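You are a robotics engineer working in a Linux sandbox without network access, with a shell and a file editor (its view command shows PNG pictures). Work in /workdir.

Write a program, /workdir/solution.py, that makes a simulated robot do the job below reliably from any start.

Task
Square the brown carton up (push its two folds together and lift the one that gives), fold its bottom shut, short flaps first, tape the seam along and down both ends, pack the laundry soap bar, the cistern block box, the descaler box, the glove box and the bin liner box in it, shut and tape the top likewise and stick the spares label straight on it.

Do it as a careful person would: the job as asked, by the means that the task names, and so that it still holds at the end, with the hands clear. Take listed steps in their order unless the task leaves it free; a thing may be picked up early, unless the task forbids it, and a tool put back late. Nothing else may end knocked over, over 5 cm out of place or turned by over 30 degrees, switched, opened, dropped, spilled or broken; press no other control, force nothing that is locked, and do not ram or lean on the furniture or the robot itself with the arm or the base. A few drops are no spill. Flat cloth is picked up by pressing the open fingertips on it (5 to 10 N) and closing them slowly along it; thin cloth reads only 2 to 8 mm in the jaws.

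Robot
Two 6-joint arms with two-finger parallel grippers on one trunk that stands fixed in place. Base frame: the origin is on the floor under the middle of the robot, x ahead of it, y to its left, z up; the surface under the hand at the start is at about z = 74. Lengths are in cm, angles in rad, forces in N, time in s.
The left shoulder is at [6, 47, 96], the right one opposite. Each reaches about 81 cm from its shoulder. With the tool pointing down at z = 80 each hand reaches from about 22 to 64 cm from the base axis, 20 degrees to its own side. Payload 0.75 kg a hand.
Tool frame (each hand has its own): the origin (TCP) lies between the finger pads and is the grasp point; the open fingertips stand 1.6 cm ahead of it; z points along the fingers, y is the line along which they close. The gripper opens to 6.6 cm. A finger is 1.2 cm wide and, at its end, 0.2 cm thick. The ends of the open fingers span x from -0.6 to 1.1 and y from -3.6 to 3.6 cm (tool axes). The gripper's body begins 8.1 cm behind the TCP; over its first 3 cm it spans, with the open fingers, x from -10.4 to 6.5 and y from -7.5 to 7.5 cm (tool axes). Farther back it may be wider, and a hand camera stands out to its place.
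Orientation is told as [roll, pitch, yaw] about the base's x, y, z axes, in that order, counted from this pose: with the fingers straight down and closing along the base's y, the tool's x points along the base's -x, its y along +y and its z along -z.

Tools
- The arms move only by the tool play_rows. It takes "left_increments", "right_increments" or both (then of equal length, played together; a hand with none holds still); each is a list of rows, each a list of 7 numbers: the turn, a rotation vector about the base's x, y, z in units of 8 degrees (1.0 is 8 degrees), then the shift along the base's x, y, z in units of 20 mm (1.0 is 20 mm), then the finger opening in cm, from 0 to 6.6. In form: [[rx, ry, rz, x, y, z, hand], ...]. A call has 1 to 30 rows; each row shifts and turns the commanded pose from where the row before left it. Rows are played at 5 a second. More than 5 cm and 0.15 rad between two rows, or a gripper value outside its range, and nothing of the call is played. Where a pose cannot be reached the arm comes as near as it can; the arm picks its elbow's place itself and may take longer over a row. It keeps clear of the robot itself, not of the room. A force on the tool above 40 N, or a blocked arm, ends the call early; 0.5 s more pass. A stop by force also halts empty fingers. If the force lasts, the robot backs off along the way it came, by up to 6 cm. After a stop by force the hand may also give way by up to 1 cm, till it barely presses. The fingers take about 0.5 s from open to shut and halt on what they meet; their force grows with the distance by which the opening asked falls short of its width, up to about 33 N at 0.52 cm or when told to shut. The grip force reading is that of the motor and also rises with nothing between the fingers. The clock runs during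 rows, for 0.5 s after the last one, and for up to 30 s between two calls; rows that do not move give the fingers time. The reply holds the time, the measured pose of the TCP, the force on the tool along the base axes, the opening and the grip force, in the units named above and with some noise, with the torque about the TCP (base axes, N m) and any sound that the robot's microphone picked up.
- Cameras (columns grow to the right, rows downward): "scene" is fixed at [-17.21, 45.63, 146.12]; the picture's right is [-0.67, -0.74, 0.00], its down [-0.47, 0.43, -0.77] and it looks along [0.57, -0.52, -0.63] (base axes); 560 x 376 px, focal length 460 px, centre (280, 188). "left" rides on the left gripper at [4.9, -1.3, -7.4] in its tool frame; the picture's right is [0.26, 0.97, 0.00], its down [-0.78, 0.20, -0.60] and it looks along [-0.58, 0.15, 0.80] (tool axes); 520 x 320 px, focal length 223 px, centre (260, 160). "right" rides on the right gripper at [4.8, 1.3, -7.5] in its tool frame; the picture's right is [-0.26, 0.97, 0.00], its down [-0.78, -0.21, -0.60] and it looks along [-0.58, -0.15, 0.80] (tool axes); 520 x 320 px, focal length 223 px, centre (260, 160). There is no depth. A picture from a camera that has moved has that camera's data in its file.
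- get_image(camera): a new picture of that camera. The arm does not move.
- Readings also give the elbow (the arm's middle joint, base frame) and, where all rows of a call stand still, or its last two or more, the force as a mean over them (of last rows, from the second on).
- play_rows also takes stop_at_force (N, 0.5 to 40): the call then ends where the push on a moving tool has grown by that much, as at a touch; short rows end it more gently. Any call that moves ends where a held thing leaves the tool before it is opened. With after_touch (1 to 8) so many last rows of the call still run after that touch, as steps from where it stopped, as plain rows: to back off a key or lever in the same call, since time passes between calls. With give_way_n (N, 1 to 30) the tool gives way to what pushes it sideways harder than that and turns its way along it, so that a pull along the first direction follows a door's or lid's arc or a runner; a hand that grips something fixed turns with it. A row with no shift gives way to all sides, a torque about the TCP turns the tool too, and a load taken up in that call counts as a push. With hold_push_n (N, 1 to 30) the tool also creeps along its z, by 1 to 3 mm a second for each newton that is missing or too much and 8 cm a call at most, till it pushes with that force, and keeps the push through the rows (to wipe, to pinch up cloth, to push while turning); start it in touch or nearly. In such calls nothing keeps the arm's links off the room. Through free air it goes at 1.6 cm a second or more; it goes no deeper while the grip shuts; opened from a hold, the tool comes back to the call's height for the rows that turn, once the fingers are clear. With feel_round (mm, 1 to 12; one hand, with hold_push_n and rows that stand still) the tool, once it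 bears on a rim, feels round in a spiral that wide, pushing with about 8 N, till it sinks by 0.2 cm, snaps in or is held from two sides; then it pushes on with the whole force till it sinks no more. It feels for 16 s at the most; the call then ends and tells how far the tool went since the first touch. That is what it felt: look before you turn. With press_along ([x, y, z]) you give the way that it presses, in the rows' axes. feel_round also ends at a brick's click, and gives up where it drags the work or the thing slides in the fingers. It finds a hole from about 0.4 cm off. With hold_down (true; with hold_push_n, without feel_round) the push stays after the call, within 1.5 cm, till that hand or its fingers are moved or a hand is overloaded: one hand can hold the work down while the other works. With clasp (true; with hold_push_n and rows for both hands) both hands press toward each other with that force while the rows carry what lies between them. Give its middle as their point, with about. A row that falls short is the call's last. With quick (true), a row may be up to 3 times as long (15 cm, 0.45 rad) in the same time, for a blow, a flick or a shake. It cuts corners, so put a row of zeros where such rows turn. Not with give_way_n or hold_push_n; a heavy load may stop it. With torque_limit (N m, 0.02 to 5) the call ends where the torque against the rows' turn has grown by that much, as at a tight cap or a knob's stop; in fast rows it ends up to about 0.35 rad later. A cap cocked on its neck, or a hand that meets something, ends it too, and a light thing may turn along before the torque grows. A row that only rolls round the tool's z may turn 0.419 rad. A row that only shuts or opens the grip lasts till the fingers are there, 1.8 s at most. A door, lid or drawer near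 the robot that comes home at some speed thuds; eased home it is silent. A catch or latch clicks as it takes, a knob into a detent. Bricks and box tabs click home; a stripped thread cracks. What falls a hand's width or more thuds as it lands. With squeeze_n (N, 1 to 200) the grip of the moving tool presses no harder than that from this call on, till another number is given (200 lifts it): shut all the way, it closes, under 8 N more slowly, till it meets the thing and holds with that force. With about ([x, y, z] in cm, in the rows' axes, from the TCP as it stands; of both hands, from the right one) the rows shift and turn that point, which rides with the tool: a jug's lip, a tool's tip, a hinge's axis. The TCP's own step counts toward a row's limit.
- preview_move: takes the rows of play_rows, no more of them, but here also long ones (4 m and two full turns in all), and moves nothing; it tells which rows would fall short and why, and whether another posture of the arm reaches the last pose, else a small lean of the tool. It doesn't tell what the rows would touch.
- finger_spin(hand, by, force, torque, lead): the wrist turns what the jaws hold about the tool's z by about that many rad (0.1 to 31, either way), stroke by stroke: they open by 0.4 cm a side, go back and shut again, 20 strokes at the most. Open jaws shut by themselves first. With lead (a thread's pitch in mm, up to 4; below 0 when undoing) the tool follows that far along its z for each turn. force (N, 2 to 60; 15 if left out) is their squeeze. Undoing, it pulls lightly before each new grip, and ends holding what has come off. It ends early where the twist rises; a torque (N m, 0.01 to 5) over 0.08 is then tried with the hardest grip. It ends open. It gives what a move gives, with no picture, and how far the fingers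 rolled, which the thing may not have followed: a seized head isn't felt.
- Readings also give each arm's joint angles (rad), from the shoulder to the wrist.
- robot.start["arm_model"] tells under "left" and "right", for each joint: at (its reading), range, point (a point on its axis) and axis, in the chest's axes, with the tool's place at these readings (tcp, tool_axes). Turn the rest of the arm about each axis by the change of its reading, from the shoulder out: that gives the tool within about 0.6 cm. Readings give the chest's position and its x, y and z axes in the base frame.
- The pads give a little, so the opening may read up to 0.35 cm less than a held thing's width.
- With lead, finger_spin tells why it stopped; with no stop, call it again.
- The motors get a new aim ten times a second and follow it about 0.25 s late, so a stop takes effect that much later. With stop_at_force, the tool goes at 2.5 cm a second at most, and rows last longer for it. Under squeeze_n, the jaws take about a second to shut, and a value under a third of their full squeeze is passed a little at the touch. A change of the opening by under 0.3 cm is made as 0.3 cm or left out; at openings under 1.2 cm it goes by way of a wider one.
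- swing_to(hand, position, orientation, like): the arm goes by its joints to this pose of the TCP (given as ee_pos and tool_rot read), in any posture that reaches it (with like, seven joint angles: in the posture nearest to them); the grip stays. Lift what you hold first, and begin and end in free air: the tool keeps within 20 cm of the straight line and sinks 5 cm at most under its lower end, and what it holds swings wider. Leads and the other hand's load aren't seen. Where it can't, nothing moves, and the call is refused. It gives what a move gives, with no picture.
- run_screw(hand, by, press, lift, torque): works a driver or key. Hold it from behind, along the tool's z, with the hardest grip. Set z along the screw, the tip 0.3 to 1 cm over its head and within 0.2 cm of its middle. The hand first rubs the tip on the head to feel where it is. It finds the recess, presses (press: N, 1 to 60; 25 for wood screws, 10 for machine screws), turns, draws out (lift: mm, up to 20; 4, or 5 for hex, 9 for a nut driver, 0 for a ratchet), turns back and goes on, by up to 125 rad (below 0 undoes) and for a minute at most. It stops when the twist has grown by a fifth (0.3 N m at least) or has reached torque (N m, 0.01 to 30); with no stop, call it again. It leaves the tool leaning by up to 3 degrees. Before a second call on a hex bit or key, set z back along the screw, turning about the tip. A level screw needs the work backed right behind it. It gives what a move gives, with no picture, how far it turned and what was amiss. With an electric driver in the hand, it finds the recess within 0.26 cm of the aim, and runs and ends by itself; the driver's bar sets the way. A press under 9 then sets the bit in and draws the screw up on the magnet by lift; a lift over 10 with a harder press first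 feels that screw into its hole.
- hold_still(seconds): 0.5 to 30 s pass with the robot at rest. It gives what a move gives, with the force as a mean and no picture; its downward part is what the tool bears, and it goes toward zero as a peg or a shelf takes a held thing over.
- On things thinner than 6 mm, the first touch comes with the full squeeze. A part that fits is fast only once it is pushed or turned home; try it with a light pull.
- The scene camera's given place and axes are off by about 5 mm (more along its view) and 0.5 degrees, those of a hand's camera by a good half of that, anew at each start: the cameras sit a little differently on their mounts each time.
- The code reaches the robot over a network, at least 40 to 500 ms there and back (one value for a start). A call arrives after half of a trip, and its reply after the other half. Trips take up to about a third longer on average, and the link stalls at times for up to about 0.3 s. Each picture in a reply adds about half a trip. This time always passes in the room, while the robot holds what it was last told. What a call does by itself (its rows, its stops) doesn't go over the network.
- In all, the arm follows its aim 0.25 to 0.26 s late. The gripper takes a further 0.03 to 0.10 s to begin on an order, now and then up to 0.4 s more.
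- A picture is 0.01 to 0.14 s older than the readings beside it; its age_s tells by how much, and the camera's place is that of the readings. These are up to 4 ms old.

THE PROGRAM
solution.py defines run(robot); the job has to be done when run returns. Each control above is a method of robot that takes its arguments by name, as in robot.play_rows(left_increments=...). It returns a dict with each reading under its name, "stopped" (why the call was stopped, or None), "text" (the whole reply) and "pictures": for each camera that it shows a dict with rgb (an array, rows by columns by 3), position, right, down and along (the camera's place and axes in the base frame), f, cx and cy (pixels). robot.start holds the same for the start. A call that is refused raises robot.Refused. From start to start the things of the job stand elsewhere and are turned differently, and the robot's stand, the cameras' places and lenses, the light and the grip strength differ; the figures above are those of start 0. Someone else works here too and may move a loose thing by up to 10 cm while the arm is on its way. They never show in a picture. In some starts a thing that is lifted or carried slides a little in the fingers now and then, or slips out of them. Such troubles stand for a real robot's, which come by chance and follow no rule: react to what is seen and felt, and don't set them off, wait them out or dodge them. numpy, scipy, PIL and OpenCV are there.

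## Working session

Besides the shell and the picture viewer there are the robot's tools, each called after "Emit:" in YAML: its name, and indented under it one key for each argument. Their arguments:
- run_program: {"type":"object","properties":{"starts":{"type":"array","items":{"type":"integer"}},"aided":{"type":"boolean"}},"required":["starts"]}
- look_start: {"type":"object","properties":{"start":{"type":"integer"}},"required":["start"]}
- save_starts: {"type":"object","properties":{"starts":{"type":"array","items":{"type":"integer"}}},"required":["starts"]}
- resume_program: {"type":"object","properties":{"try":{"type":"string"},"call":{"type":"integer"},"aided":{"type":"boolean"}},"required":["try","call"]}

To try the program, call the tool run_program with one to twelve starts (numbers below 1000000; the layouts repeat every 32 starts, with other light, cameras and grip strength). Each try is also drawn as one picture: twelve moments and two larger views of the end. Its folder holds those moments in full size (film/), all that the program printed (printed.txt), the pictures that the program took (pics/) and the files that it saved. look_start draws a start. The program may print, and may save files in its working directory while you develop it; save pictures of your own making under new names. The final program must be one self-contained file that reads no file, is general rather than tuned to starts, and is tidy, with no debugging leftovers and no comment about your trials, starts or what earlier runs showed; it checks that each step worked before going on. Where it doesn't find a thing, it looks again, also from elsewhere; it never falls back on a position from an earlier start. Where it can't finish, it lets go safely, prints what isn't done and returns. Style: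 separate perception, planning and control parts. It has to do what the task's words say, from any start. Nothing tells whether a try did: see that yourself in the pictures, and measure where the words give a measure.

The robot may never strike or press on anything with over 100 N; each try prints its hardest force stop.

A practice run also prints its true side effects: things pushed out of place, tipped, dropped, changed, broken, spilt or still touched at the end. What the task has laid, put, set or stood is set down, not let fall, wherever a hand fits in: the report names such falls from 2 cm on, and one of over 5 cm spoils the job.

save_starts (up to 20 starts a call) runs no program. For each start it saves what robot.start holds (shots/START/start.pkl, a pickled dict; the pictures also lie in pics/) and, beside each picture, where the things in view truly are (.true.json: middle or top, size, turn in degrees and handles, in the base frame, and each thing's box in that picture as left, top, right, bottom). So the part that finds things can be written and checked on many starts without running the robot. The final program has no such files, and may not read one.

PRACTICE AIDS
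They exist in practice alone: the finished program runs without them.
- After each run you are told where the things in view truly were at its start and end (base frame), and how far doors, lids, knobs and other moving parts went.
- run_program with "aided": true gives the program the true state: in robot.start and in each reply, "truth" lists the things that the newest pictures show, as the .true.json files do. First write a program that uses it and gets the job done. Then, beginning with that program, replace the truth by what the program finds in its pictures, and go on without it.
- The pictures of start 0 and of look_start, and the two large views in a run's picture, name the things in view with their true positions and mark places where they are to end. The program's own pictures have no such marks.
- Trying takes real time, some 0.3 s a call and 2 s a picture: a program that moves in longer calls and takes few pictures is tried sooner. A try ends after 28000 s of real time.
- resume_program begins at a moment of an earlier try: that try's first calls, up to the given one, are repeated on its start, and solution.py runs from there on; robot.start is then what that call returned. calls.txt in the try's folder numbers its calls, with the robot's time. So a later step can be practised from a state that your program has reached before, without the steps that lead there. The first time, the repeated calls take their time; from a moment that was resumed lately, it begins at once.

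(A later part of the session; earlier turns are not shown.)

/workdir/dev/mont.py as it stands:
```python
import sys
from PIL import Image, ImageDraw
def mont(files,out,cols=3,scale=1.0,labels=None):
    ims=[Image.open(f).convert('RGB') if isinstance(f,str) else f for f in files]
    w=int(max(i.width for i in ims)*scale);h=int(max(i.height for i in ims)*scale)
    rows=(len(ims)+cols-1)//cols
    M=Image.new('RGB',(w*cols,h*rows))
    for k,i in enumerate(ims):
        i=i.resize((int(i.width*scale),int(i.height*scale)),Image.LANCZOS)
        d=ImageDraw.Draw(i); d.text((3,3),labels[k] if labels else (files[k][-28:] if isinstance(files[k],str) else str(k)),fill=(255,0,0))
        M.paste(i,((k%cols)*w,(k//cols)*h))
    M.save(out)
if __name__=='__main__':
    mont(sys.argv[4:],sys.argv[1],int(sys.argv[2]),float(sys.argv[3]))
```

```bash
cd /workdir && ls runs/003_start0 runs/003_start0/* && cut -c1-400 runs/003_start0/printed.txt | head -50; head -5 runs/003_start0/calls.txt; cd runs/003_start0/pics; python3 /workdir/dev/mont.py /workdir/v/a.png 3 1.25 $(ls *.png | tail -12)
```

```text
runs/003_start0/calls.txt
runs/003_start0/film.png
runs/003_start0/printed.txt
runs/003_start0/solution.py

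runs/003_start0:
calls.txt
film
film.png
pics
printed.txt
solution.py

runs/003_start0/film:
00_0s.png
01_0s.png
02_6s.png
03_6s.png
04_11s.png
05_11s.png
06_16s.png
07_16s.png
08_22s.png
09_22s.png
10_22s.png
11_22s.png

runs/003_start0/pics:
000_left.json
000_left.png
000_right.json
000_right.png
000_scene.json
000_scene.png
003_right.json
003_right.png
005_right.json
005_right.png
009_right.json
009_right.png
012_right.json
012_right.png
014_right.json
014_right.png
017_right.json
017_right.png
019_right.json
019_right.png
022_left.json
022_left.png
024_left.json
024_left.png
026_left.json
026_left.png
dict_keys(['stopped', 'text', 'clock', 'left_ee_pos', 'left_tool_rot', 'left_contact_force', 'left_moment', 'left_opening', 'left_grip_force', 'left_joint angles', 'left_elbow', 'right_ee_pos', 'right_tool_rot', 'right_contact_force', 'right_moment', 'right_opening', 'right_grip_force', 'right_joint angles', 'right_elbow', 'chest position', 'chest axes', 'truth', 'pictures', 'arm_model'])
['Refused', 'start']
clock: 1.6
left_ee_pos: [36.44, 30.74, 111.9]
left_tool_rot: [0.016, 0.03, -0.002]
left_contact_force: [0.6, -0.1, -4.2]
left_moment: [-0.07, -0.13, 0.04]
left_opening: 6.59
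left_grip_force: 0.0
left_joint angles: [0.49, -0.007, 0.0, 1.382, 0.0, 1.801, 0.487]
left_elbow: [11.12, 44.32, 126.0]
right_ee_pos: [37.65, -17.81, 107.32]
right_tool_rot: [-0.014, 0.017, 0.005]
right_contact_force: [-5.2, -4.5, -4.3]
right_moment: [0.07, -0.21, -0.01]
right_opening: 6.59
right_grip_force: 0.1
right_joint angles: [0.745, 0.271, 0.0, 1.166, 0.002, 1.726, 0.74]
right_elbow: [16.1, -37.7, 123.32]
left joints allow a turn about the tool's z of: [3.491, -2.443]
right joints allow a turn about the tool's z of: [2.269, -3.665]
chest position: [0.01, 0.01, 96.01]
chest axes: [[1.0, 0.0, 0.0], [0.0, 1.0, 0.0], [0.0, 0.0, 1.0]] dict_keys(['stopped', 'text', 'clock', 'left_ee_pos', 'left_tool_rot', 'left_contact_force', 'left_moment', 'left_opening', 'left_grip_force', 'left_joint angles', 'left_elbow', 'right_ee_pos', 'right_tool_rot', 'right_contact_force', 'right_moment', 'right_opening', 'right_grip_force', 'right_joint angles', 'right_elbow', "left joint
[{"name": "brown carton", "centre": [37.3, -2.0, 74.2], "size": [24.0, 10.6, 0.4], "yaw": -77.0, "tilt": 0, "foot_top_z": [74.0, 74.3]}, {"name": "laundry soap bar", "centre": [43.0, 17.2, 75.7], "size": [9.5, 5.2, 3.4], "yaw": 16.0, "tilt": 0, "foot_top_z": [74.0, 77.4]}, {"name": "brown carton inside", "top": [32.7, -3.0, 82.8], "size": [22.8, 15.8], "yaw": -77.0}, {"name": "cistern block box", 
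leaf want [ 49.24 -11.57 102.64] [-0.092 -0.332  0.342] got [48.99, -11.91, 101.64] [-0.092, -0.302, 0.333] 2.7 0.720855712890625
img 0.3247342109680176 ['stopped', 'text', 'taken', 'truth', 'pictures']
leaf2 want [ 61.51 -19.37 102.05] [-0.108 -0.385  0.372] got [61.58, -19.68, 101.04] [-0.112, -0.363, 0.365] 4.1 0.8379454612731934
img 0.2679018974304199 ['stopped', 'text', 'taken', 'truth', 'pictures']
leaf3 refused it found no way there; nothing moved
leaf4 want [ 56.92 -17.36  91.26] [-0.076 -0.28   0.37 ] got [56.69, -17.57, 88.93] [-0.086, -0.238, 0.373] 5.7 0.9216635227203369
img 0.5368738174438477 ['stopped', 'text', 'taken', 'truth', 'pictures']
leaf5 refused it found no way there; nothing moved
gun want [ 45.55 -52.06  95.  ] [0.149 0.51  0.299] got [45.64, -52.18, 93.59] [0.155, 0.534, 0.299] 7.5 0.992870569229126
img 0.30358266830444336 ['stopped', 'text', 'taken', 'truth', 'pictures']
taken
[{"name": "brown carton", "centre": [37.3, -2.0, 74.2], "size": [24.0, 10.6, 0.4], "yaw": -77.0, "tilt": 0, "foot_top_z": [74.0, 74.3]}, {"name": "laundry soap bar", "centre": [43.0, 17.2, 75.7], "size": [9.5, 5.2, 3.4], "yaw": 16.0, "tilt": 0, "foot_top_z": [74.0, 77.4]}, {"name": "brown carton inside", "top": [32.7, -3.0, 82.8], "size": [22.8, 15.8], "yaw": -77.0}, {"name": "cistern block box", 
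gun2 want [ 57.52 -50.06  86.12] [0.115 0.406 0.284] got [57.08, -50.18, 85.41] [0.124, 0.431, 0.286] 9.3 1.1011228561401367
img 0.3064119815826416 ['stopped', 'text', 'taken', 'truth', 'pictures']
gun3 want [ 56.77 -41.8   85.14] [-0.03  -0.112 -1.167] got [56.26, -41.93, 83.31] [-0.066, -0.1, -1.161] 11.4 1.244539499282837
img 0.41728854179382324 ['stopped', 'text', 'taken', 'truth', 'pictures']
gun4 want [ 56.89 -59.33  84.  ] [-0.066 -0.244  1.714] got [56.43, -59.2, 83.27] [-0.049, -0.25, 1.707] 14.9 2.048175096511841
img 0.36916637420654297 ['stopped', 'text', 'taken', 'truth', 'pictures']
label want [49.31 22.83 88.91] [ 0.014 -0.054 -0.485] got [49.05, 23.03, 88.52] [0.012, -0.035, -0.473] 16.5 1.015897274017334
img 0.4177379608154297 ['stopped', 'text', 'taken', 'truth', 'pictures']
label2 want [54.08 31.12 86.7 ] [ 0.088 -0.325 -1.557] got [53.92, 31.17, 86.4] [0.078, -0.317, -1.552] 18.5 1.272780179977417
img 0.3303360939025879 ['stopped', 'text', 'taken', 'truth', 'pictures']
fold want [31.49 16.   81.38] [ 0.076 -0.282 -1.32 ] got [31.32, 16.31, 80.35] [0.063, -0.255, -1.318] 20.1 1.219125509262085
img 0.3988635540008545 ['stopped', 'text', 'taken', 'truth', 'pictures']
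left hand would fall short: row 1 (row 1: joint 2 at its end (1 is at the shoulder); short by 28.3 cm and 0.0 rad; no clear posture reaches the last pose from here)
clock: 21.9
1 1.6 s play_rows
2 2.7 s swing_to
3 2.8 s get_image
4 4.1 s swing_to
5 4.2 s get_image
```

View /workdir/v/a.png

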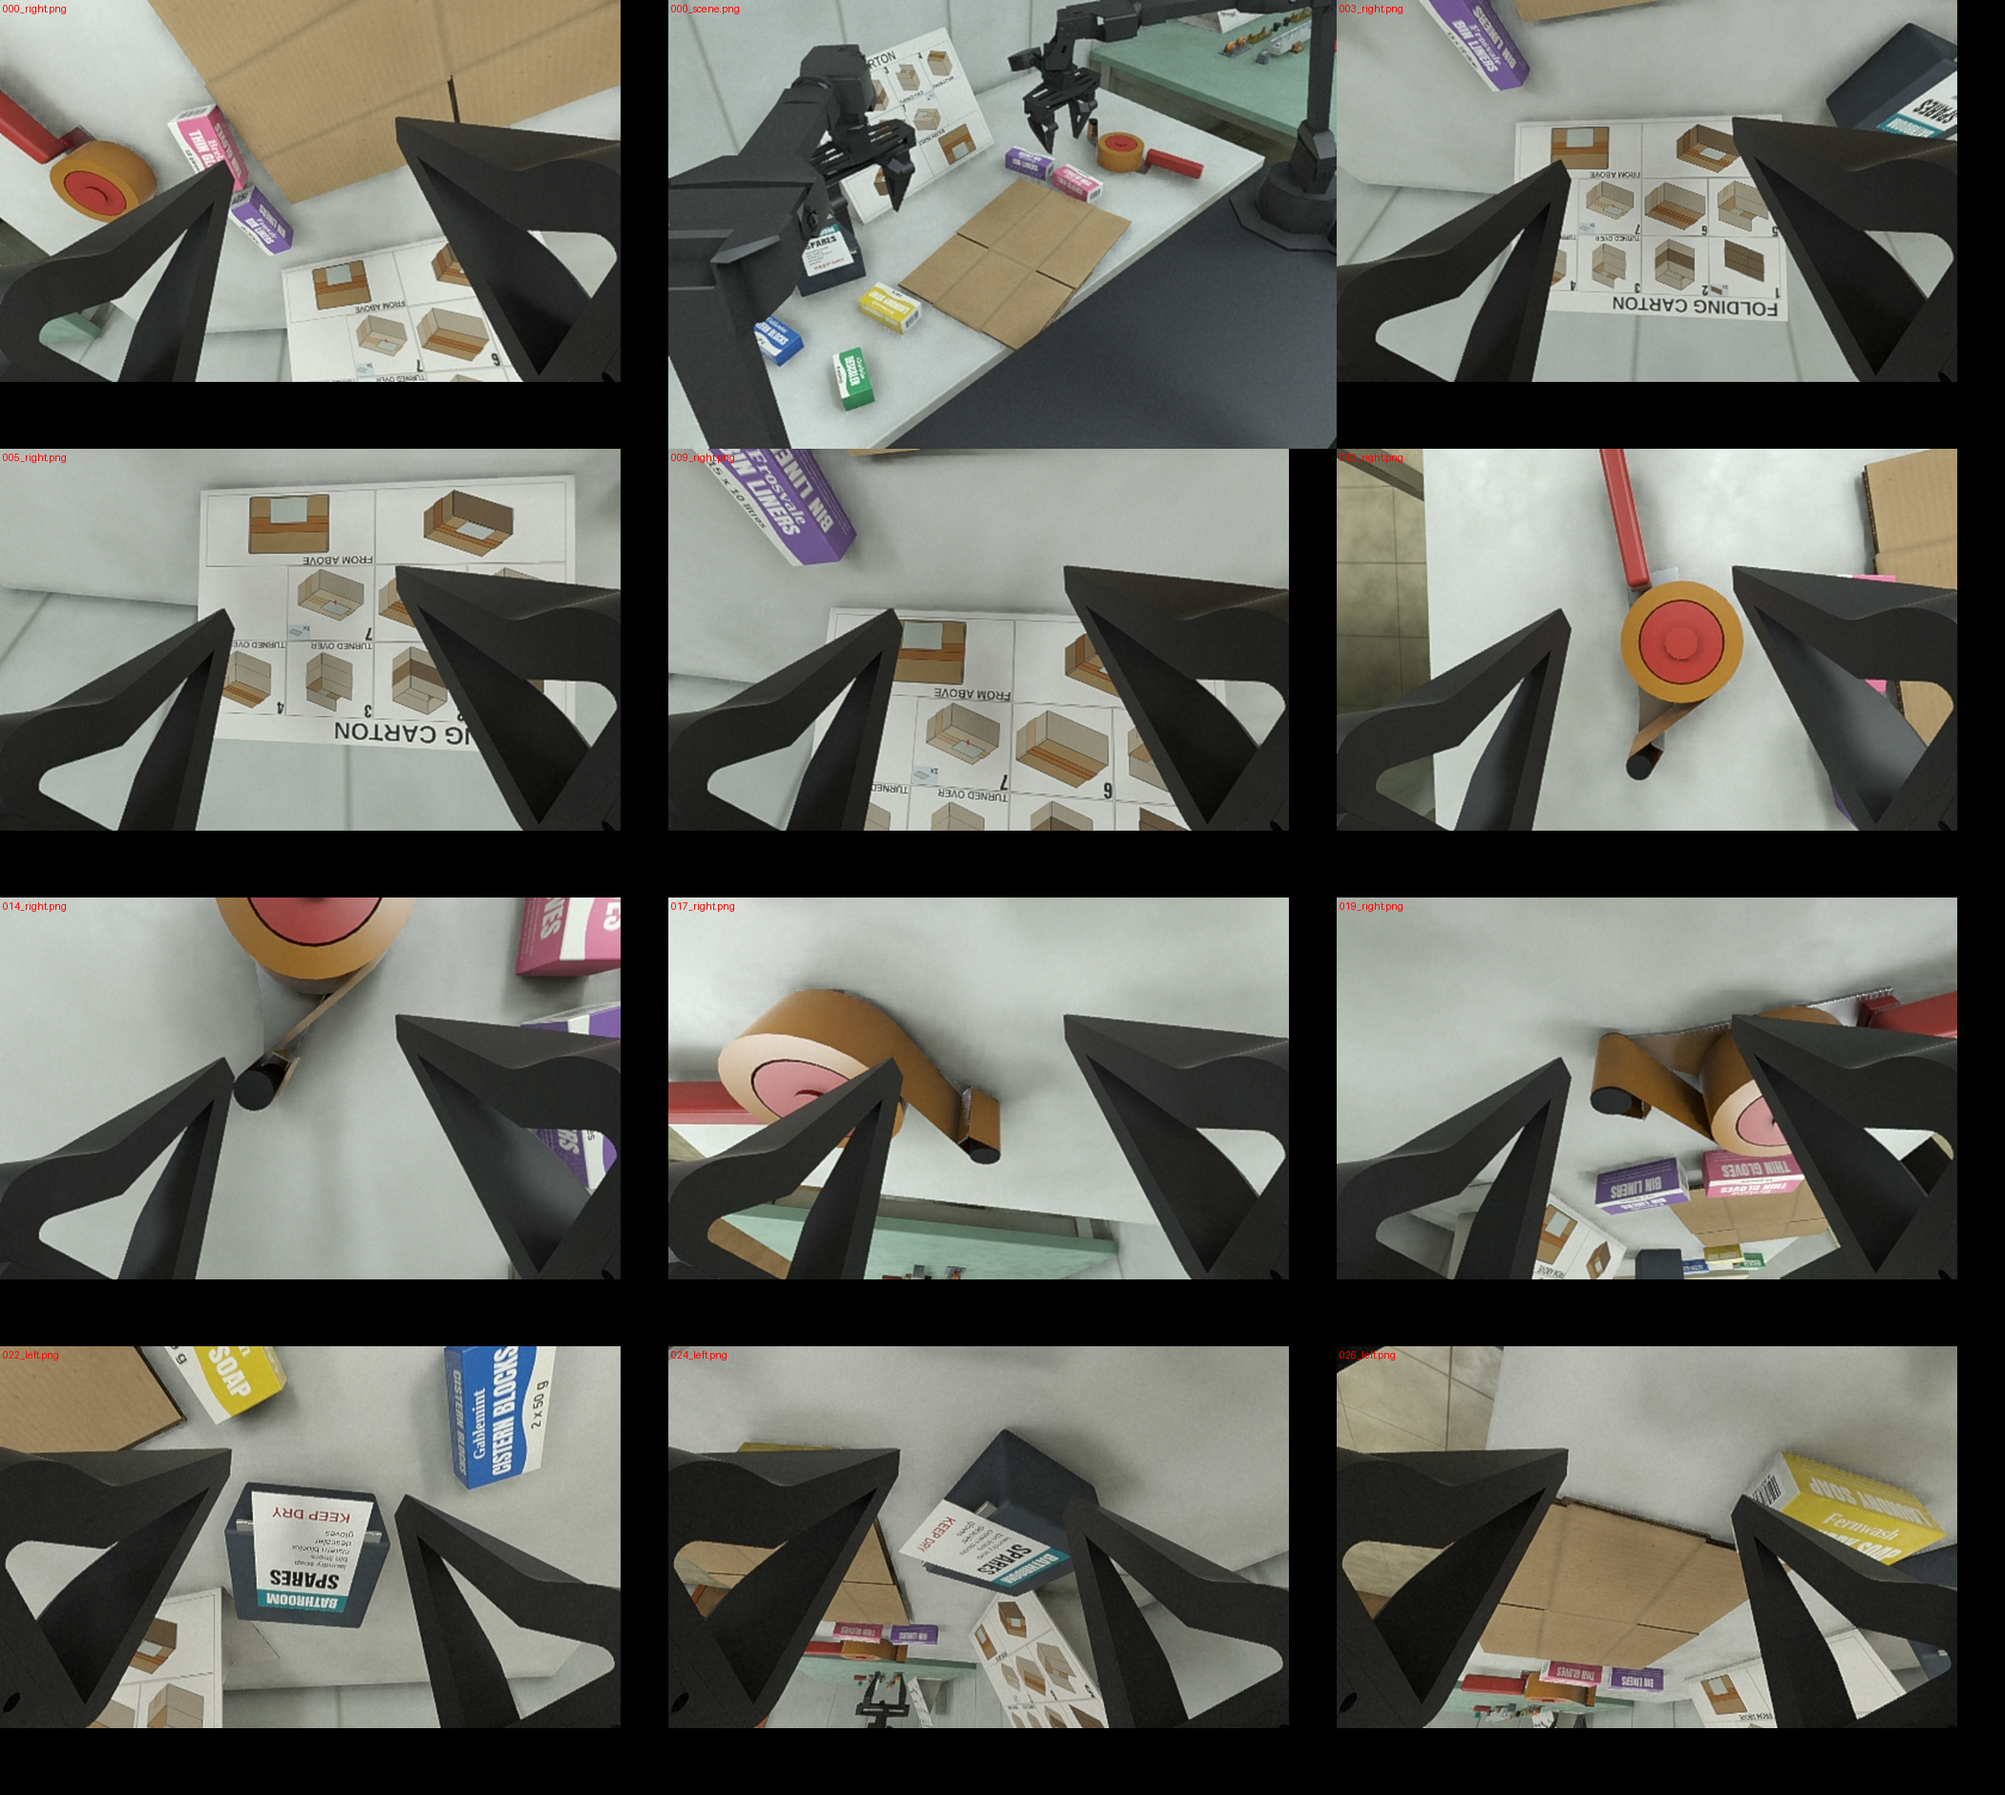

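View /workdir/runs/003_start0/film.png

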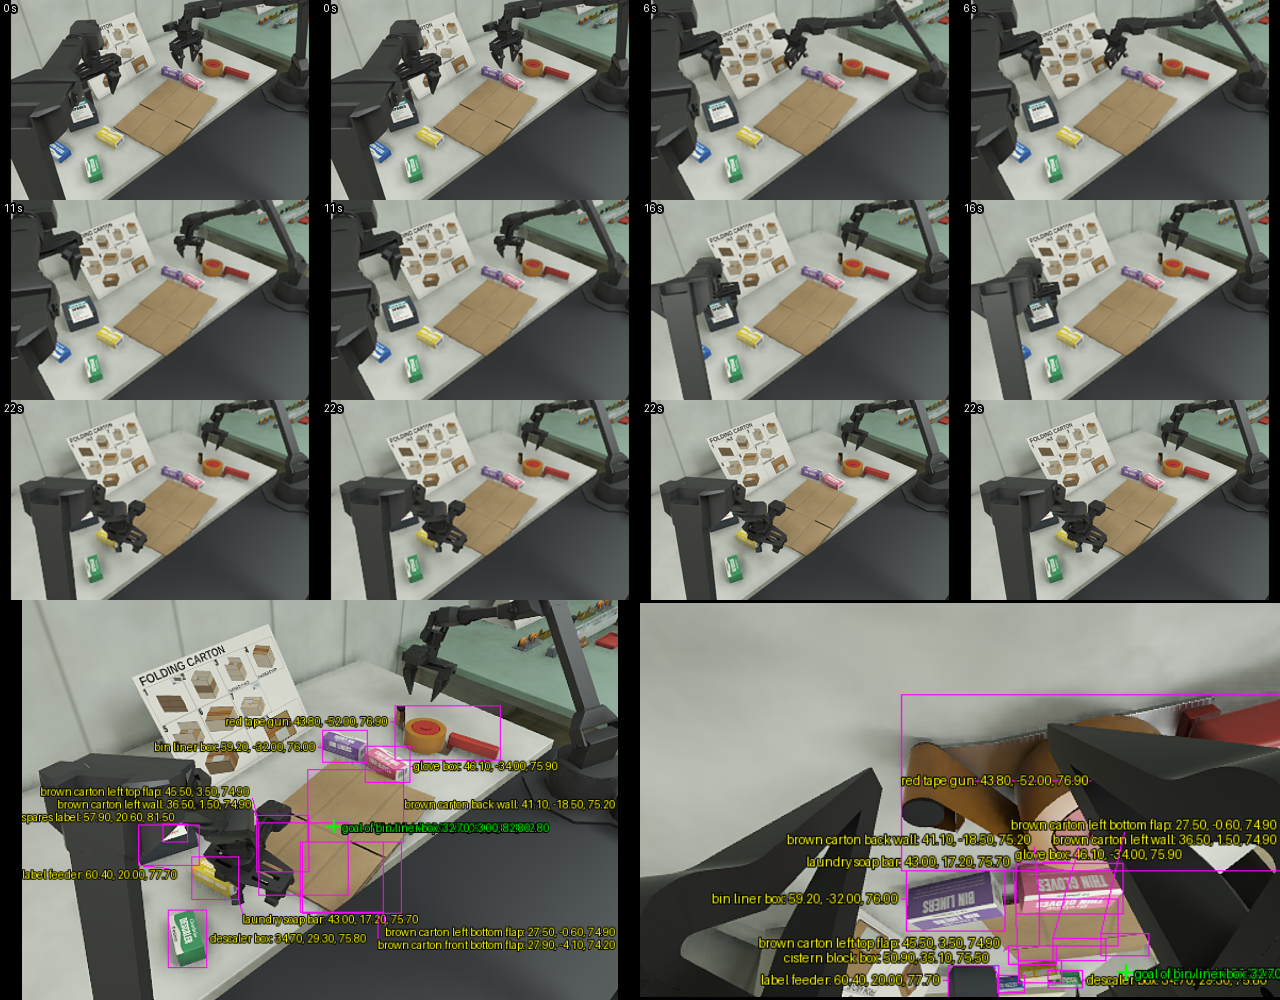

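```bash
cd /workdir && python3 - <<'E'
from PIL import Image
import sys; sys.path.insert(0,'dev')
from mont import mont
P='runs/003_start0/pics/'
a=Image.open(P+'005_right.png').crop((160,20,500,260)).rotate(180).resize((850,600),Image.LANCZOS)
b=Image.open('shots/8/pics/000_scene.png').crop((320,0,560,280)).resize((514,600),Image.LANCZOS)
c=Image.open(P+'014_right.png').crop((180,90,300,190)).resize((600,500),Image.LANCZOS)
d=Image.open(P+'017_right.png').crop((190,130,310,230)).resize((600,500),Image.LANCZOS)
e=Image.open(P+'019_right.png').crop((200,100,320,200)).resize((600,500),Image.LANCZOS)
M=Image.new('RGB',(1800,1100)); M.paste(a,(0,0));M.paste(b,(850,0));M.paste(Image.open(P+'012_right.png').crop((220,180,320,300)).resize((430,516),Image.LANCZOS),(1370,0))
for k,i in enumerate([c,d,e]): M.paste(i,(600*k,600))
M.save('v/a.png')
E
grep -o '{"name": "red tape gun[^}]*}' runs/003_start0/printed.txt; sed -n 22,24p runs/003_start0/printed.txt | cut -c300-900
```

```text
{"name": "red tape gun", "centre": [43.8, -52.0, 76.9], "size": [30.7, 12.5, 5.8], "yaw": 13.0, "tilt": 0, "foot_top_z": [74.0, 79.8], "handles": [[35.1, -55.7, 76.9]]}

'right_moment', 'right_opening', 'right_grip_force', 'right_joint angles', 'right_elbow', "left joints allow a turn about the tool's z of", "right joints allow a turn about the tool's z of", 'chest position', 'chest axes', 'truth', 'pictures']) dict_keys([]) 1.0215041637420654
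side", "top": [32.7, -3.0, 82.8], "size": [22.8, 15.8], "yaw": -77.0}, {"name": "cistern block box", "centre": [50.9, 35.1, 75.5], "size": [9.8, 5.0, 3.0], "yaw": -167.0, "tilt": 0, "foot_top_z": [74.0, 77.0]}, {"name": "descaler box", "centre": [34.7, 29.3, 75.8], "size": [8.2, 4.4, 3.6], "yaw": 161.0, "tilt": 0, "foot_top_z": [74.0, 77.6]}, {"name": "glove box", "centre": [46.1, -34.0, 75.9], "size": [10.5, 5.0, 3.8], "yaw": 0.0, "tilt": 0, "foot_top_z": [74.0, 77.8]}, {"name": "bin liner box", "centre": [59.2, -32.0, 76.0], "size": [11.0, 4.4, 4.0], "yaw": 16.0, "tilt": 0, "foot_top_z": [74.
```

View /workdir/v/a.png

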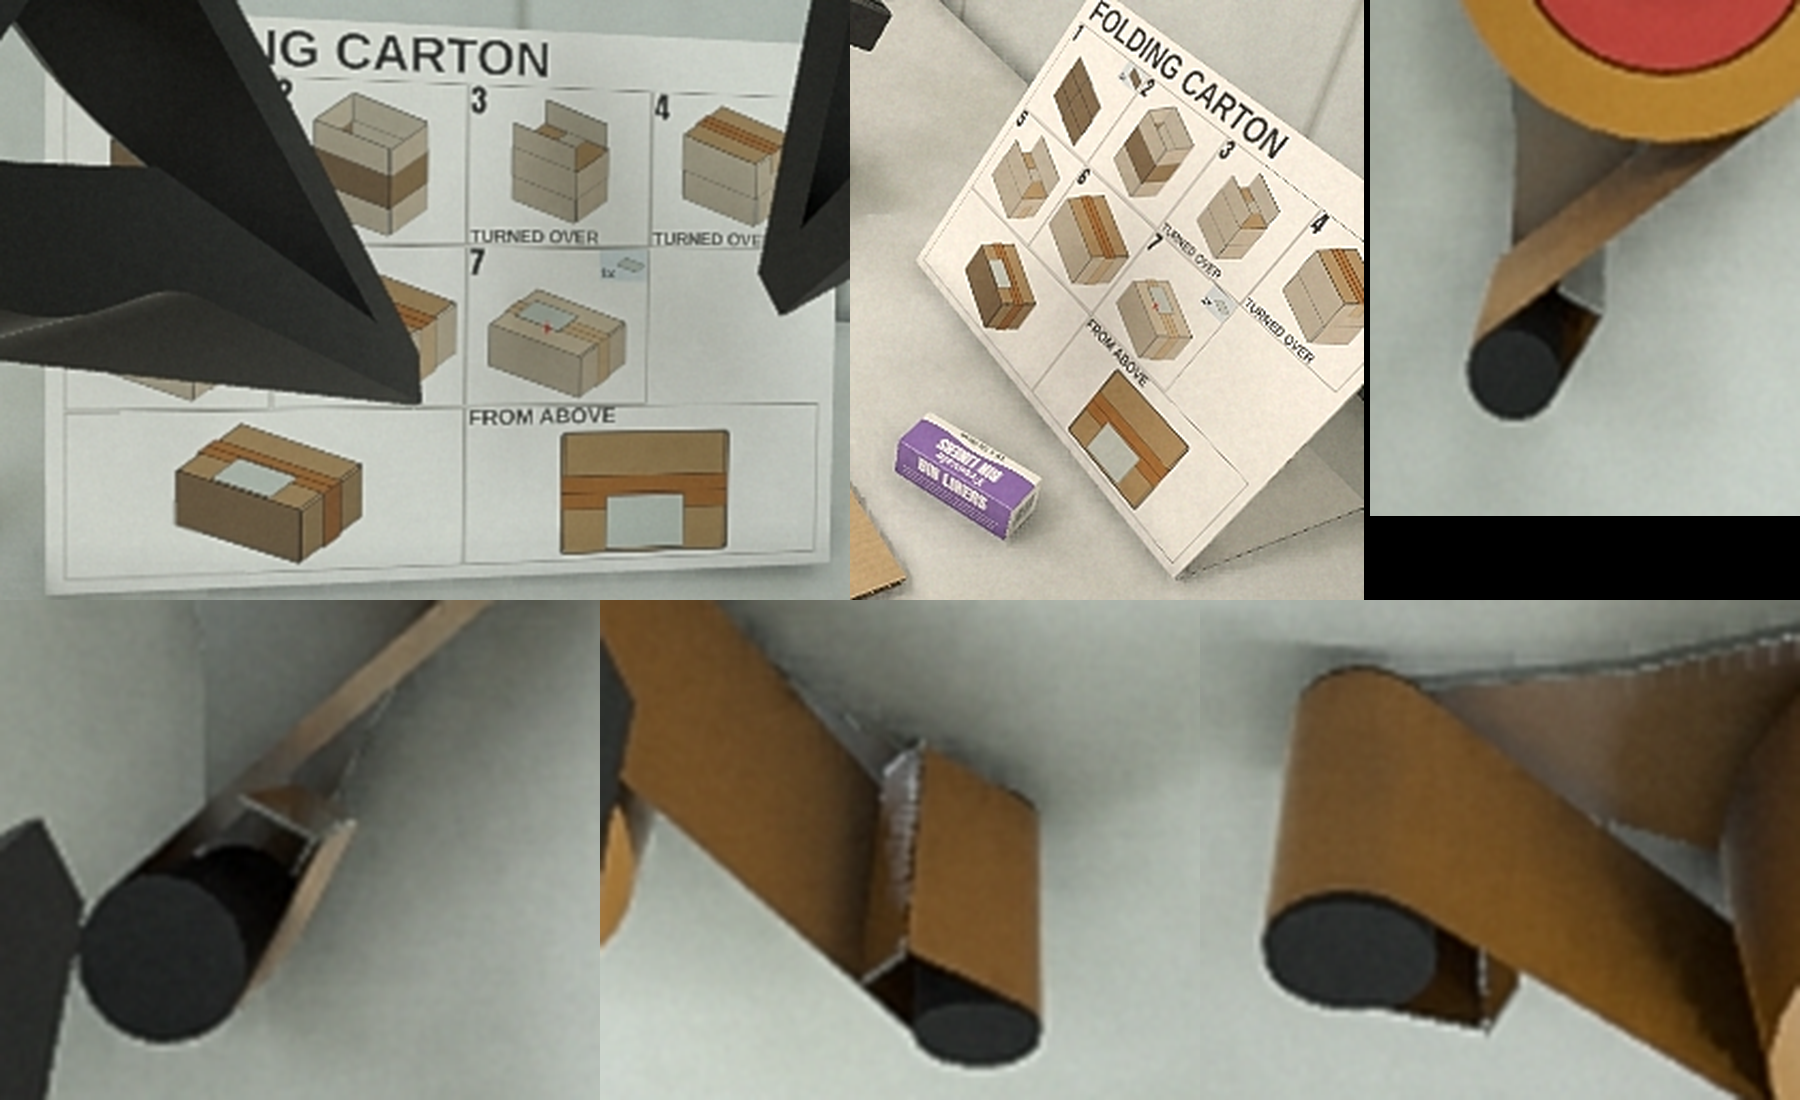

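```bash
cd /workdir && cat > dev/camerr.py <<'E'
import json,pickle,numpy as np,itertools
from scipy.spatial.transform import Rotation as Rot
from scipy.optimize import least_squares
np.set_printoptions(precision=2,suppress=True,linewidth=200)
for s in range(0,32):
    d=pickle.load(open(f'shots/{s}/start.pkl','rb'))
    out=[]
    for c in ['scene','left','right']:
        P=d['pictures'][c]; H,W=P['rgb'].shape[:2]
        obs=[]
        for t in json.load(open(f'shots/{s}/pics/000_{c}.true.json'))['things']:
            if 'box' in t and 'size' in t and len(t['size'])==3 and ('box' in t['name'] or 'soap' in t['name'] or t['name'] in('brown carton','spares label')):
                C=np.array(list(itertools.product([-.5,.5],repeat=3)))*t['size']@Rot.from_euler('z',t['yaw'],degrees=True).as_matrix().T+t['centre']
                obs.append((C,np.array(t['box'],float)))
        R=np.array([P['right'],P['down'],P['along']]).T
        def res(x):
            Rr=Rot.from_rotvec(np.radians(x[:3])).as_matrix()@R; r=[]
            for C,b in obs:
                q=(C-P['position']-x[3:])@Rr; u=q[:,:2]/q[:,2:]*P['f']+[P['cx'],P['cy']]
                e=np.r_[u.min(0),u.max(0)]-b
                ok=(b>0)&(b<[W,H,W,H]); r+=list(e[ok])
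            return np.r_[r,x[:3]/10,x[3:]/2]
        o=least_squares(res,np.zeros(6),loss='soft_l1')
        out.append(f"{c[0]} n{len(o.fun)-6} {o.x} {np.sqrt((o.fun**2).mean()):.1f}")
    if s<14: print(s,' | '.join(out))
E
python3 dev/camerr.py
```

```text
0 s n28 [ 1.19 -0.12  0.76 -1.85 -1.48  2.49] 6.2 | l n19 [-15.07   2.23   1.08   0.93   8.31   1.92] 26.9 | r n8 [-3.05 -0.54  0.68  0.24  0.72  0.64] 1.2
1 s n24 [ 0.96 -0.9  -0.46 -0.86  0.24  0.24] 0.6 | l n18 [-30.7    0.28  -6.97  -0.05  21.9   -0.02] 13.8 | r n7 [ -2.26 -10.78  12.54 -11.52   0.23   0.88] 2.6
2 s n20 [ 0.32  0.12 -0.03 -0.33 -0.2   0.55] 4.2 | l n16 [-1.   -2.17 -1.05 -0.3  -0.22  0.42] 1.0 | r n15 [ 6.12  1.9  -2.82 -0.37  0.1   0.91] 6.1
3 s n24 [ 0.    0.57 -0.11 -0.23 -0.18 -0.18] 2.2 | l n20 [-7.5   1.96 -1.94 -0.3   4.69  3.12] 5.5 | r n10 [-3.06 -0.94 -1.06  0.69 -0.07 -0.37] 5.8
4 s n24 [-0.05  0.8  -0.41  0.61  0.11  0.56] 0.6 | l n13 [-30.71   2.7   -5.96   0.75  20.64   4.87] 18.2 | r n14 [ 5.37  3.62  2.63  1.2  -4.19  2.21] 11.0
5 s n24 [-0.68 -0.34 -0.45 -0.56  0.87  0.35] 6.0 | l n16 [-30.22   2.26 -11.55   0.31  17.07  -0.44] 16.2 | r n11 [-4.33 -6.91  6.24 -6.21 -0.88 -2.83] 13.0
6 s n24 [ 0.15  0.1   0.1  -0.55  0.5  -0.34] 0.4 | l n17 [-27.12   9.37  -4.34   2.93  14.66  10.12] 16.0 | r n10 [-3.65 -6.2  -0.04 -2.82  1.87 -1.64] 11.1
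7 s n16 [-0.23 -0.24  0.06  0.07  0.27 -0.17] 4.8 | l n13 [ 2.88 -2.04 -2.19  1.13 -1.39  0.14] 2.3 | r n14 [ 5.07 -1.22  1.37  0.19 -4.92  2.51] 19.3
8 s n24 [-0.18 -0.09 -0.23 -0.22  0.24  0.12] 2.6 | l n18 [-6.88 -2.83 -1.05 -2.15  2.79  1.15] 11.3 | r n8 [ 1.56  1.87 -3.5  -0.04  0.3   0.59] 0.5
9 s n28 [ 0.04 -0.21 -0.15 -0.09 -0.   -0.17] 10.3 | l n15 [ 1.8  -2.13 -2.65  0.29 -0.18 -0.27] 1.5 | r n11 [-4.36 -2.06  3.24 -1.32  0.35 -2.38] 11.4
10 s n24 [ 0.25 -0.85 -0.07 -0.39 -0.63  0.21] 5.9 | l n20 [-3.06  5.39 -3.84  0.28  2.48  2.3 ] 6.2 | r n10 [-1.36 -3.26  5.55 -5.68  0.46 -3.24] 15.6
11 s n24 [-0.6  -0.6   0.07 -1.41  0.79  0.4 ] 2.8 | l n17 [-11.16   1.5   -2.16   0.01   6.87   4.3 ] 9.1 | r n14 [ 5.25  2.49  2.47  1.47 -5.05  2.75] 6.3
12 s n20 [-1.24  0.57 -0.08  0.61  0.88  2.1 ] 2.0 | l n16 [-0.85  0.03  2.85  0.22 -0.08  0.03] 0.5 | r n4 [-1.34 -1.4  -0.38  0.1  -0.24 -0.32] 0.1
13 s n24 [-0.06 -0.68  0.82 -2.91  0.18 -0.08] 3.7 | l n7 [ 0.1   1.52  2.68 -0.01  0.    1.07] 4.8 | r n14 [ 2.3  -0.06 -2.03 -1.09 -0.61 -0.82] 16.1
```

```bash
cd /workdir && cat > src/lib0.py <<'E'
import numpy as np, time, json, pickle
from scipy.spatial.transform import Rotation as Rot
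np.set_printoptions(precision=2,suppress=True,linewidth=200)
R0=np.diag([-1.,1,-1])
A=lambda *a: np.array(a,float)
def rpy2R(r): return Rot.from_euler('xyz',r).as_matrix()@R0
def R2rpy(R): return Rot.from_matrix(R@R0).as_euler('xyz')
def unit(v):
    v=np.asarray(v,float); return v/np.linalg.norm(v)
def rot(ax,deg): return Rot.from_rotvec(unit(ax)*np.radians(deg)).as_matrix()
def rv(R): return Rot.from_matrix(R).as_rotvec()
def tool(z,y):
    z=unit(z); y=np.asarray(y,float); y=unit(y-z*(y@z)); return np.array([np.cross(y,z),y,z]).T
X,Y,Z=np.eye(3)
def seg(a,b,ds=3.0,dr=0.12,n=None):
    w=rv(b[1]@a[1].T)
    n=n or max(1,int(np.ceil(max(np.linalg.norm(b[0]-a[0])/ds,np.linalg.norm(w)/dr))))
    return [(a[0]+(b[0]-a[0])*k/n,Rot.from_rotvec(w*k/n).as_matrix()@a[1],b[2]) for k in range(1,n+1)]
class C:
    def __init__(s,robot):
        s.r=robot; s.o=robot.start; s.truth=robot.start.get('truth')
        s.cmd={h:(s.p(h),s.R(h),s.o[h+'_opening'] if s.o[h+'_grip_force']<3 and s.o[h+'_opening']>0.3 else 0) for h in('left','right')}
    def p(s,h): return np.array(s.o[h+'_ee_pos'])
    def R(s,h): return rpy2R(s.o[h+'_tool_rot'])
    def F(s,h): return np.array(s.o[h+'_contact_force'])
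    def play(s,paths,**kw):
        n=max(len(v) for v in paths.values())
        paths={h:list(v)+[v[-1]]*(n-len(v)) for h,v in paths.items()}
        for i in range(0,n,30):
            a={}
            for h,v in paths.items():
                rows=[]; c=s.cmd[h]
                for q in v[i:i+30]:
                    rows.append([*(np.degrees(rv(q[1]@c[1].T))/8),*((q[0]-c[0])/2),float(min(6.6,max(0,q[2])))]); c=q
                a[h+'_increments']=[[float(x) for x in r] for r in rows]; s.cmd[h]=c
            s.o=s.r.play_rows(**a,**kw); s.truth=s.o.get('truth')
            extra=[l for l in s.o['text'].split('\n') if not l.startswith(('left_','right_','chest','clock','left joints','right joints'))]
            if extra: print('  !',extra)
            if s.o['stopped']:
                for h in paths: s.cmd[h]=(s.p(h),s.R(h),s.cmd[h][2])
                return s.o['stopped']
    def tgt(s,h,p=None,R=None,g=None,d=None):
        c=s.cmd[h]
        return ((c[0] if p is None else np.asarray(p,float))+(0 if d is None else np.asarray(d,float)),c[1] if R is None else R,c[2] if g is None else g)
    def go(s,h,p=None,R=None,g=None,d=None,ds=3.0,dr=0.12,n=None,**kw):
        return s.play({h:seg(s.cmd[h],s.tgt(h,p,R,g,d),ds,dr,n)},**kw)
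    def swing(s,h,p,R,like=None):
        kw={} if like is None else {'like':[float(x) for x in like]}
        s.o=s.r.swing_to(hand=h,position=[float(x) for x in p],orientation=R2rpy(R).tolist(),**kw); s.truth=s.o.get('truth')
        s.cmd[h]=(np.asarray(p,float),R,s.cmd[h][2])
        if s.o['stopped']: print('  ! swing',s.o['stopped'])
    def show(s,h,tag=''):
        print(f"{tag} t{s.o['clock']:.0f} {h[0]} p{s.p(h)} e{s.p(h)-s.cmd[h][0]} a{np.degrees(rv(s.R(h)@s.cmd[h][1].T)).round(1)} F{s.F(h)} op{s.o[h+'_opening']}")
    def img(s,*cams):
        for c in cams:
            o=s.r.get_image(camera=c); s.truth=o.get('truth')
        return o['pictures'][c]
    def T(s): return {t['name']:t for t in s.truth or []}
    def cs(s,tag=''):
        T=s.T(); c=T.get('brown carton',{})
        print('  C',tag,c.get('centre'),c.get('yaw'),c.get('tilt'),' '.join(''.join(w[0] for w in n.split()[2:4])+f"={t['now']:.0f}" for n,t in sorted(T.items(),key=lambda a:a[0].split()[3:]+a[0].split()) if 'now' in t))
E
cat > dev/b <<'E'
#!/bin/bash
cd /workdir; cat src/lib0.py - > solution.py
E
chmod +x dev/b; dev/b <<'E'
def run(robot):
    c=C(robot); h='right'
    for k in range(3): c.go(h,n=2); c.show(h,'zero')
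    for k in range(3): c.go(h,d=[0,0,-2]); c.show(h,'down')
    for k in range(3): c.go(h,d=[0,0,2]); c.show(h,'up')
    for k in range(4): c.go(h,d=[0,0,-.3]); c.show(h,'down')
    for k in range(4): c.go(h,d=[0,.3,0]); c.show(h,'y')
    c.go(h,p=[30,-36,90],g=0); c.go(h,p=[30,-36,80]); c.show(h,'above')
    c.img('right')
    for k in range(14): c.go(h,d=[0,0,-.4]); c.show(h,'touch')
    c.go(h,p=[30,-36,80]); c.show(h,'above')
    print(c.go(h,p=[30,-36,73],ds=.5,stop_at_force=6)); c.show(h,'stop')
    c.go(h,n=2); c.show(h,'zero')
    c.go(h,d=[0,0,4]); c.show(h,'up')
    c.go(h,d=[0,0,-1]); c.show(h,'down')
    print(c.go(h,p=[30,-36,73],ds=.5,stop_at_force=4)); c.show(h,'stop')
    c.go(h,d=[0,0,10]); c.show(h,'up')
    c.swing(h,[40,-20,95],R0); c.show(h,'swing')
    for k in range(2): c.go(h,n=2); c.show(h,'zero')
    c.go(h,d=[0,0,5]); c.show(h,'up')
    c.go(h,d=[0,0,-5]); c.show(h,'down')
    c.swing(h,[38,-2,100],tool(Y,X)); c.show(h,'swing')
    c.swing('left',[38,8,118],tool([0,-.2,-1],X)); c.img('left')
    c.go(h,R=tool(Y,Z)); c.img('left','scene')
    c.go(h,g=6.6,n=4); c.img('left')
E
```

```text
(no output)
```

Emit:
run_program:
  starts: [0]
  aided: true

```text
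start 0: the program crashed; ended at 48 s after 48 calls; force stops 0; side effects: none; picture: runs/004_start0/film.png
truly, at the start (base frame, cm): brown carton middle [37.3, -2.0, 74.2], turned -77.0 degrees; laundry soap bar middle [43.0, 17.2, 75.7], turned 16.0 degrees; brown carton inside top [32.7, -3.0, 82.8], turned -77.0 degrees; cistern block box middle [50.9, 35.1, 75.5], turned -167.0 degrees; descaler box middle [34.7, 29.3, 75.8], turned 161.0 degrees; glove box middle [46.1, -34.0, 75.9], turned 0.0 degrees; bin liner box middle [59.2, -32.0, 76.0], turned 16.0 degrees; spares label middle [57.9, 20.6, 81.5], turned -105.0 degrees; brown carton back wall middle [41.1, -18.5, 75.2], turned to 178.0 degrees (shut 90.0, open 0.0); brown carton back bottom flap middle [31.7, -20.7, 75.2], turned to 0.0 degrees (shut 90.0, open 0.0); brown carton back top flap middle [50.5, -16.4, 75.2], turned to 0.0 degrees (shut 90.0, open 0.0); brown carton front bottom flap middle [27.9, -4.1, 74.2], turned to 0.0 degrees (shut 90.0, open 0.0); brown carton left wall middle [36.5, 1.5, 74.9], turned to 2.0 degrees (shut 90.0, open 0.0); brown carton left bottom flap middle [27.5, -0.6, 74.9], turned to 0.0 degrees (shut 90.0, open 0.0); brown carton front top flap middle [46.7, 0.2, 74.2], turned to 0.0 degrees (shut 90.0, open 0.0); brown carton left top flap middle [45.5, 3.5, 74.9], turned to 0.0 degrees (shut 90.0, open 0.0)
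truly, at the end (base frame, cm): brown carton middle [37.3, -2.0, 74.2], turned -77.0 degrees; laundry soap bar middle [43.0, 17.2, 75.7], turned 16.0 degrees; brown carton inside top [32.7, -3.0, 82.8], turned -77.0 degrees; cistern block box middle [50.9, 35.1, 75.5], turned -167.0 degrees; descaler box middle [34.7, 29.3, 75.8], turned 161.0 degrees; glove box middle [46.1, -34.0, 75.9], turned 0.0 degrees; spares label middle [57.9, 20.6, 81.5], turned -105.0 degrees; brown carton left wall middle [36.5, 1.5, 74.9], turned to 2.0 degrees (shut 90.0, open 0.0); brown carton left bottom flap middle [27.5, -0.6, 74.9], turned to 0.0 degrees (shut 90.0, open 0.0); brown carton left top flap middle [45.5, 3.5, 74.9], turned to 0.0 degrees (shut 90.0, open 0.0); brown carton front bottom flap middle [27.9, -4.1, 74.2], turned to 0.0 degrees (shut 90.0, open 0.0); brown carton front top flap middle [46.7, 0.2, 74.2], turned to 0.0 degrees (shut 90.0, open 0.0); brown carton back wall middle [41.1, -18.5, 75.2], turned to 178.0 degrees (shut 90.0, open 0.0); brown carton back bottom flap middle [31.7, -20.7, 75.2], turned to 0.0 degrees (shut 90.0, open 0.0); brown carton back top flap middle [50.5, -16.4, 75.2], turned to 0.0 degrees (shut 90.0, open 0.0); label feeder middle [60.4, 20.0, 77.7], turned -105.0 degrees
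truly, parts that move: brown carton back wall turns from 90 (shut) to 0 (open) degrees: 178 at the start, 178 to 178 on the way, 178 at the end; brown carton back bottom flap turns from 90 (shut) to 0 (open) degrees: 0 at the start, 0 to 0 on the way, 0 at the end; brown carton back top flap turns from 90 (shut) to 0 (open) degrees: 0 at the start, 0 to 0 on the way, 0 at the end; brown carton front bottom flap turns from 90 (shut) to 0 (open) degrees: 0 at the start, 0 to 0 on the way, 0 at the end; brown carton left wall turns from 90 (shut) to 0 (open) degrees: 2 at the start, 2 to 2 on the way, 2 at the end; brown carton left bottom flap turns from 90 (shut) to 0 (open) degrees: 0 at the start, 0 to 0 on the way, 0 at the end; brown carton front top flap turns from 90 (shut) to 0 (open) degrees: 0 at the start, 0 to 0 on the way, 0 at the end; brown carton left top flap turns from 90 (shut) to 0 (open) degrees: 0 at the start, 0 to 0 on the way, 0 at the end
] a[0. 0. 0.] F[1.4 1.  2.3] op0.0
zero t33 r p[ 30.09 -35.87  75.58] e[0. 0. 0.] a[ 0.1  0.1 -0. ] F[ 3.5  1.5 -0.1] op0.0
up t34 r p[ 29.53 -36.19  79.12] e[-0.56 -0.32 -0.46] a[-0.5  1.   0.1] F[-0.2 -1.3 -5.7] op0.0
down t35 r p[ 29.8  -36.06  78.85] e[-0.29 -0.19  0.27] a[-0.2  0.3 -0.1] F[-1.6 -1.5  2.1] op0.0
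  ! ["stopped in row 9 (right hand): the force on the tool changed by as much as was asked; the commanded pose now lies on the row's line, as far along as the tool got"]
stopped in row 9 (right hand): the force on the tool changed by as much as was asked; the commanded pose now lies on the row's line, as far along as the tool got
stop t38 r p[ 29.92 -36.02  75.61] e[0. 0. 0.] a[0. 0. 0.] F[-1.8 -0.3 -0.8] op0.0
up t39 r p[ 29.52 -36.19  85.1 ] e[-0.4  -0.17 -0.51] a[-0.5  0.9  0.1] F[-1.4  0.6 -5.4] op0.0
swing t41 r p[ 39.72 -20.3   94.34] e[-0.28 -0.3  -0.66] a[-0.6  0.7  0.1] F[-6.  -5.7 -1.7] op0.0
zero t42 r p[ 39.74 -20.29  94.35] e[-0.26 -0.29 -0.65] a[-0.6  0.7  0.1] F[-6.8 -5.8 -1.5] op0.0
zero t42 r p[ 39.74 -20.29  94.35] e[-0.26 -0.29 -0.65] a[-0.6  0.7  0.1] F[-6.2 -5.1 -1.8] op0.0
up t44 r p[ 39.86 -20.2   98.17] e[-0.14 -0.2  -1.83] a[-1.4  1.8  0.1] F[ 0.9  0.6 -4.2] op0.0
down t44 r p[ 39.96 -20.12  94.82] e[-0.04 -0.12 -0.18] a[-0.4  0.4  0. ] F[0.6 0.1 2.9] op0.0
solution.py:83: UserWarning: Gimbal lock detected. Setting third angle to zero since it is not possible to uniquely determine all angles.
  c.swing(h,[38,-2,100],tool(Y,X)); c.show(h,'swing')
swing t48 r p[37.74 -1.92 99.67] e[-0.26  0.08 -0.33] a[-0.6 -0.3  0.7] F[0.4 0.9 2.6] op0.0
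Traceback (most recent call last):
  File "solution.py", line 84, in run
    c.swing('left',[38,8,118],tool([0,-.2,-1],X)); c.img('left')
    ~~~~~~~^^^^^^^^^^^^^^^^^^^^^^^^^^^^^^^^^^^^^^
  File "solution.py", line 49, in swing
    s.o=s.r.swing_to(hand=h,position=[float(x) for x in p],orientation=R2rpy(R).tolist(),**kw); s.truth=s.o.get('truth')
        ~~~~~~~~~~~~^^^^^^^^^^^^^^^^^^^^^^^^^^^^^^^^^^^^^^^^^^^^^^^^^^^^^^^^^^^^^^^^^^^^^^^^^^
Refused: it found no way there; nothing moved
```

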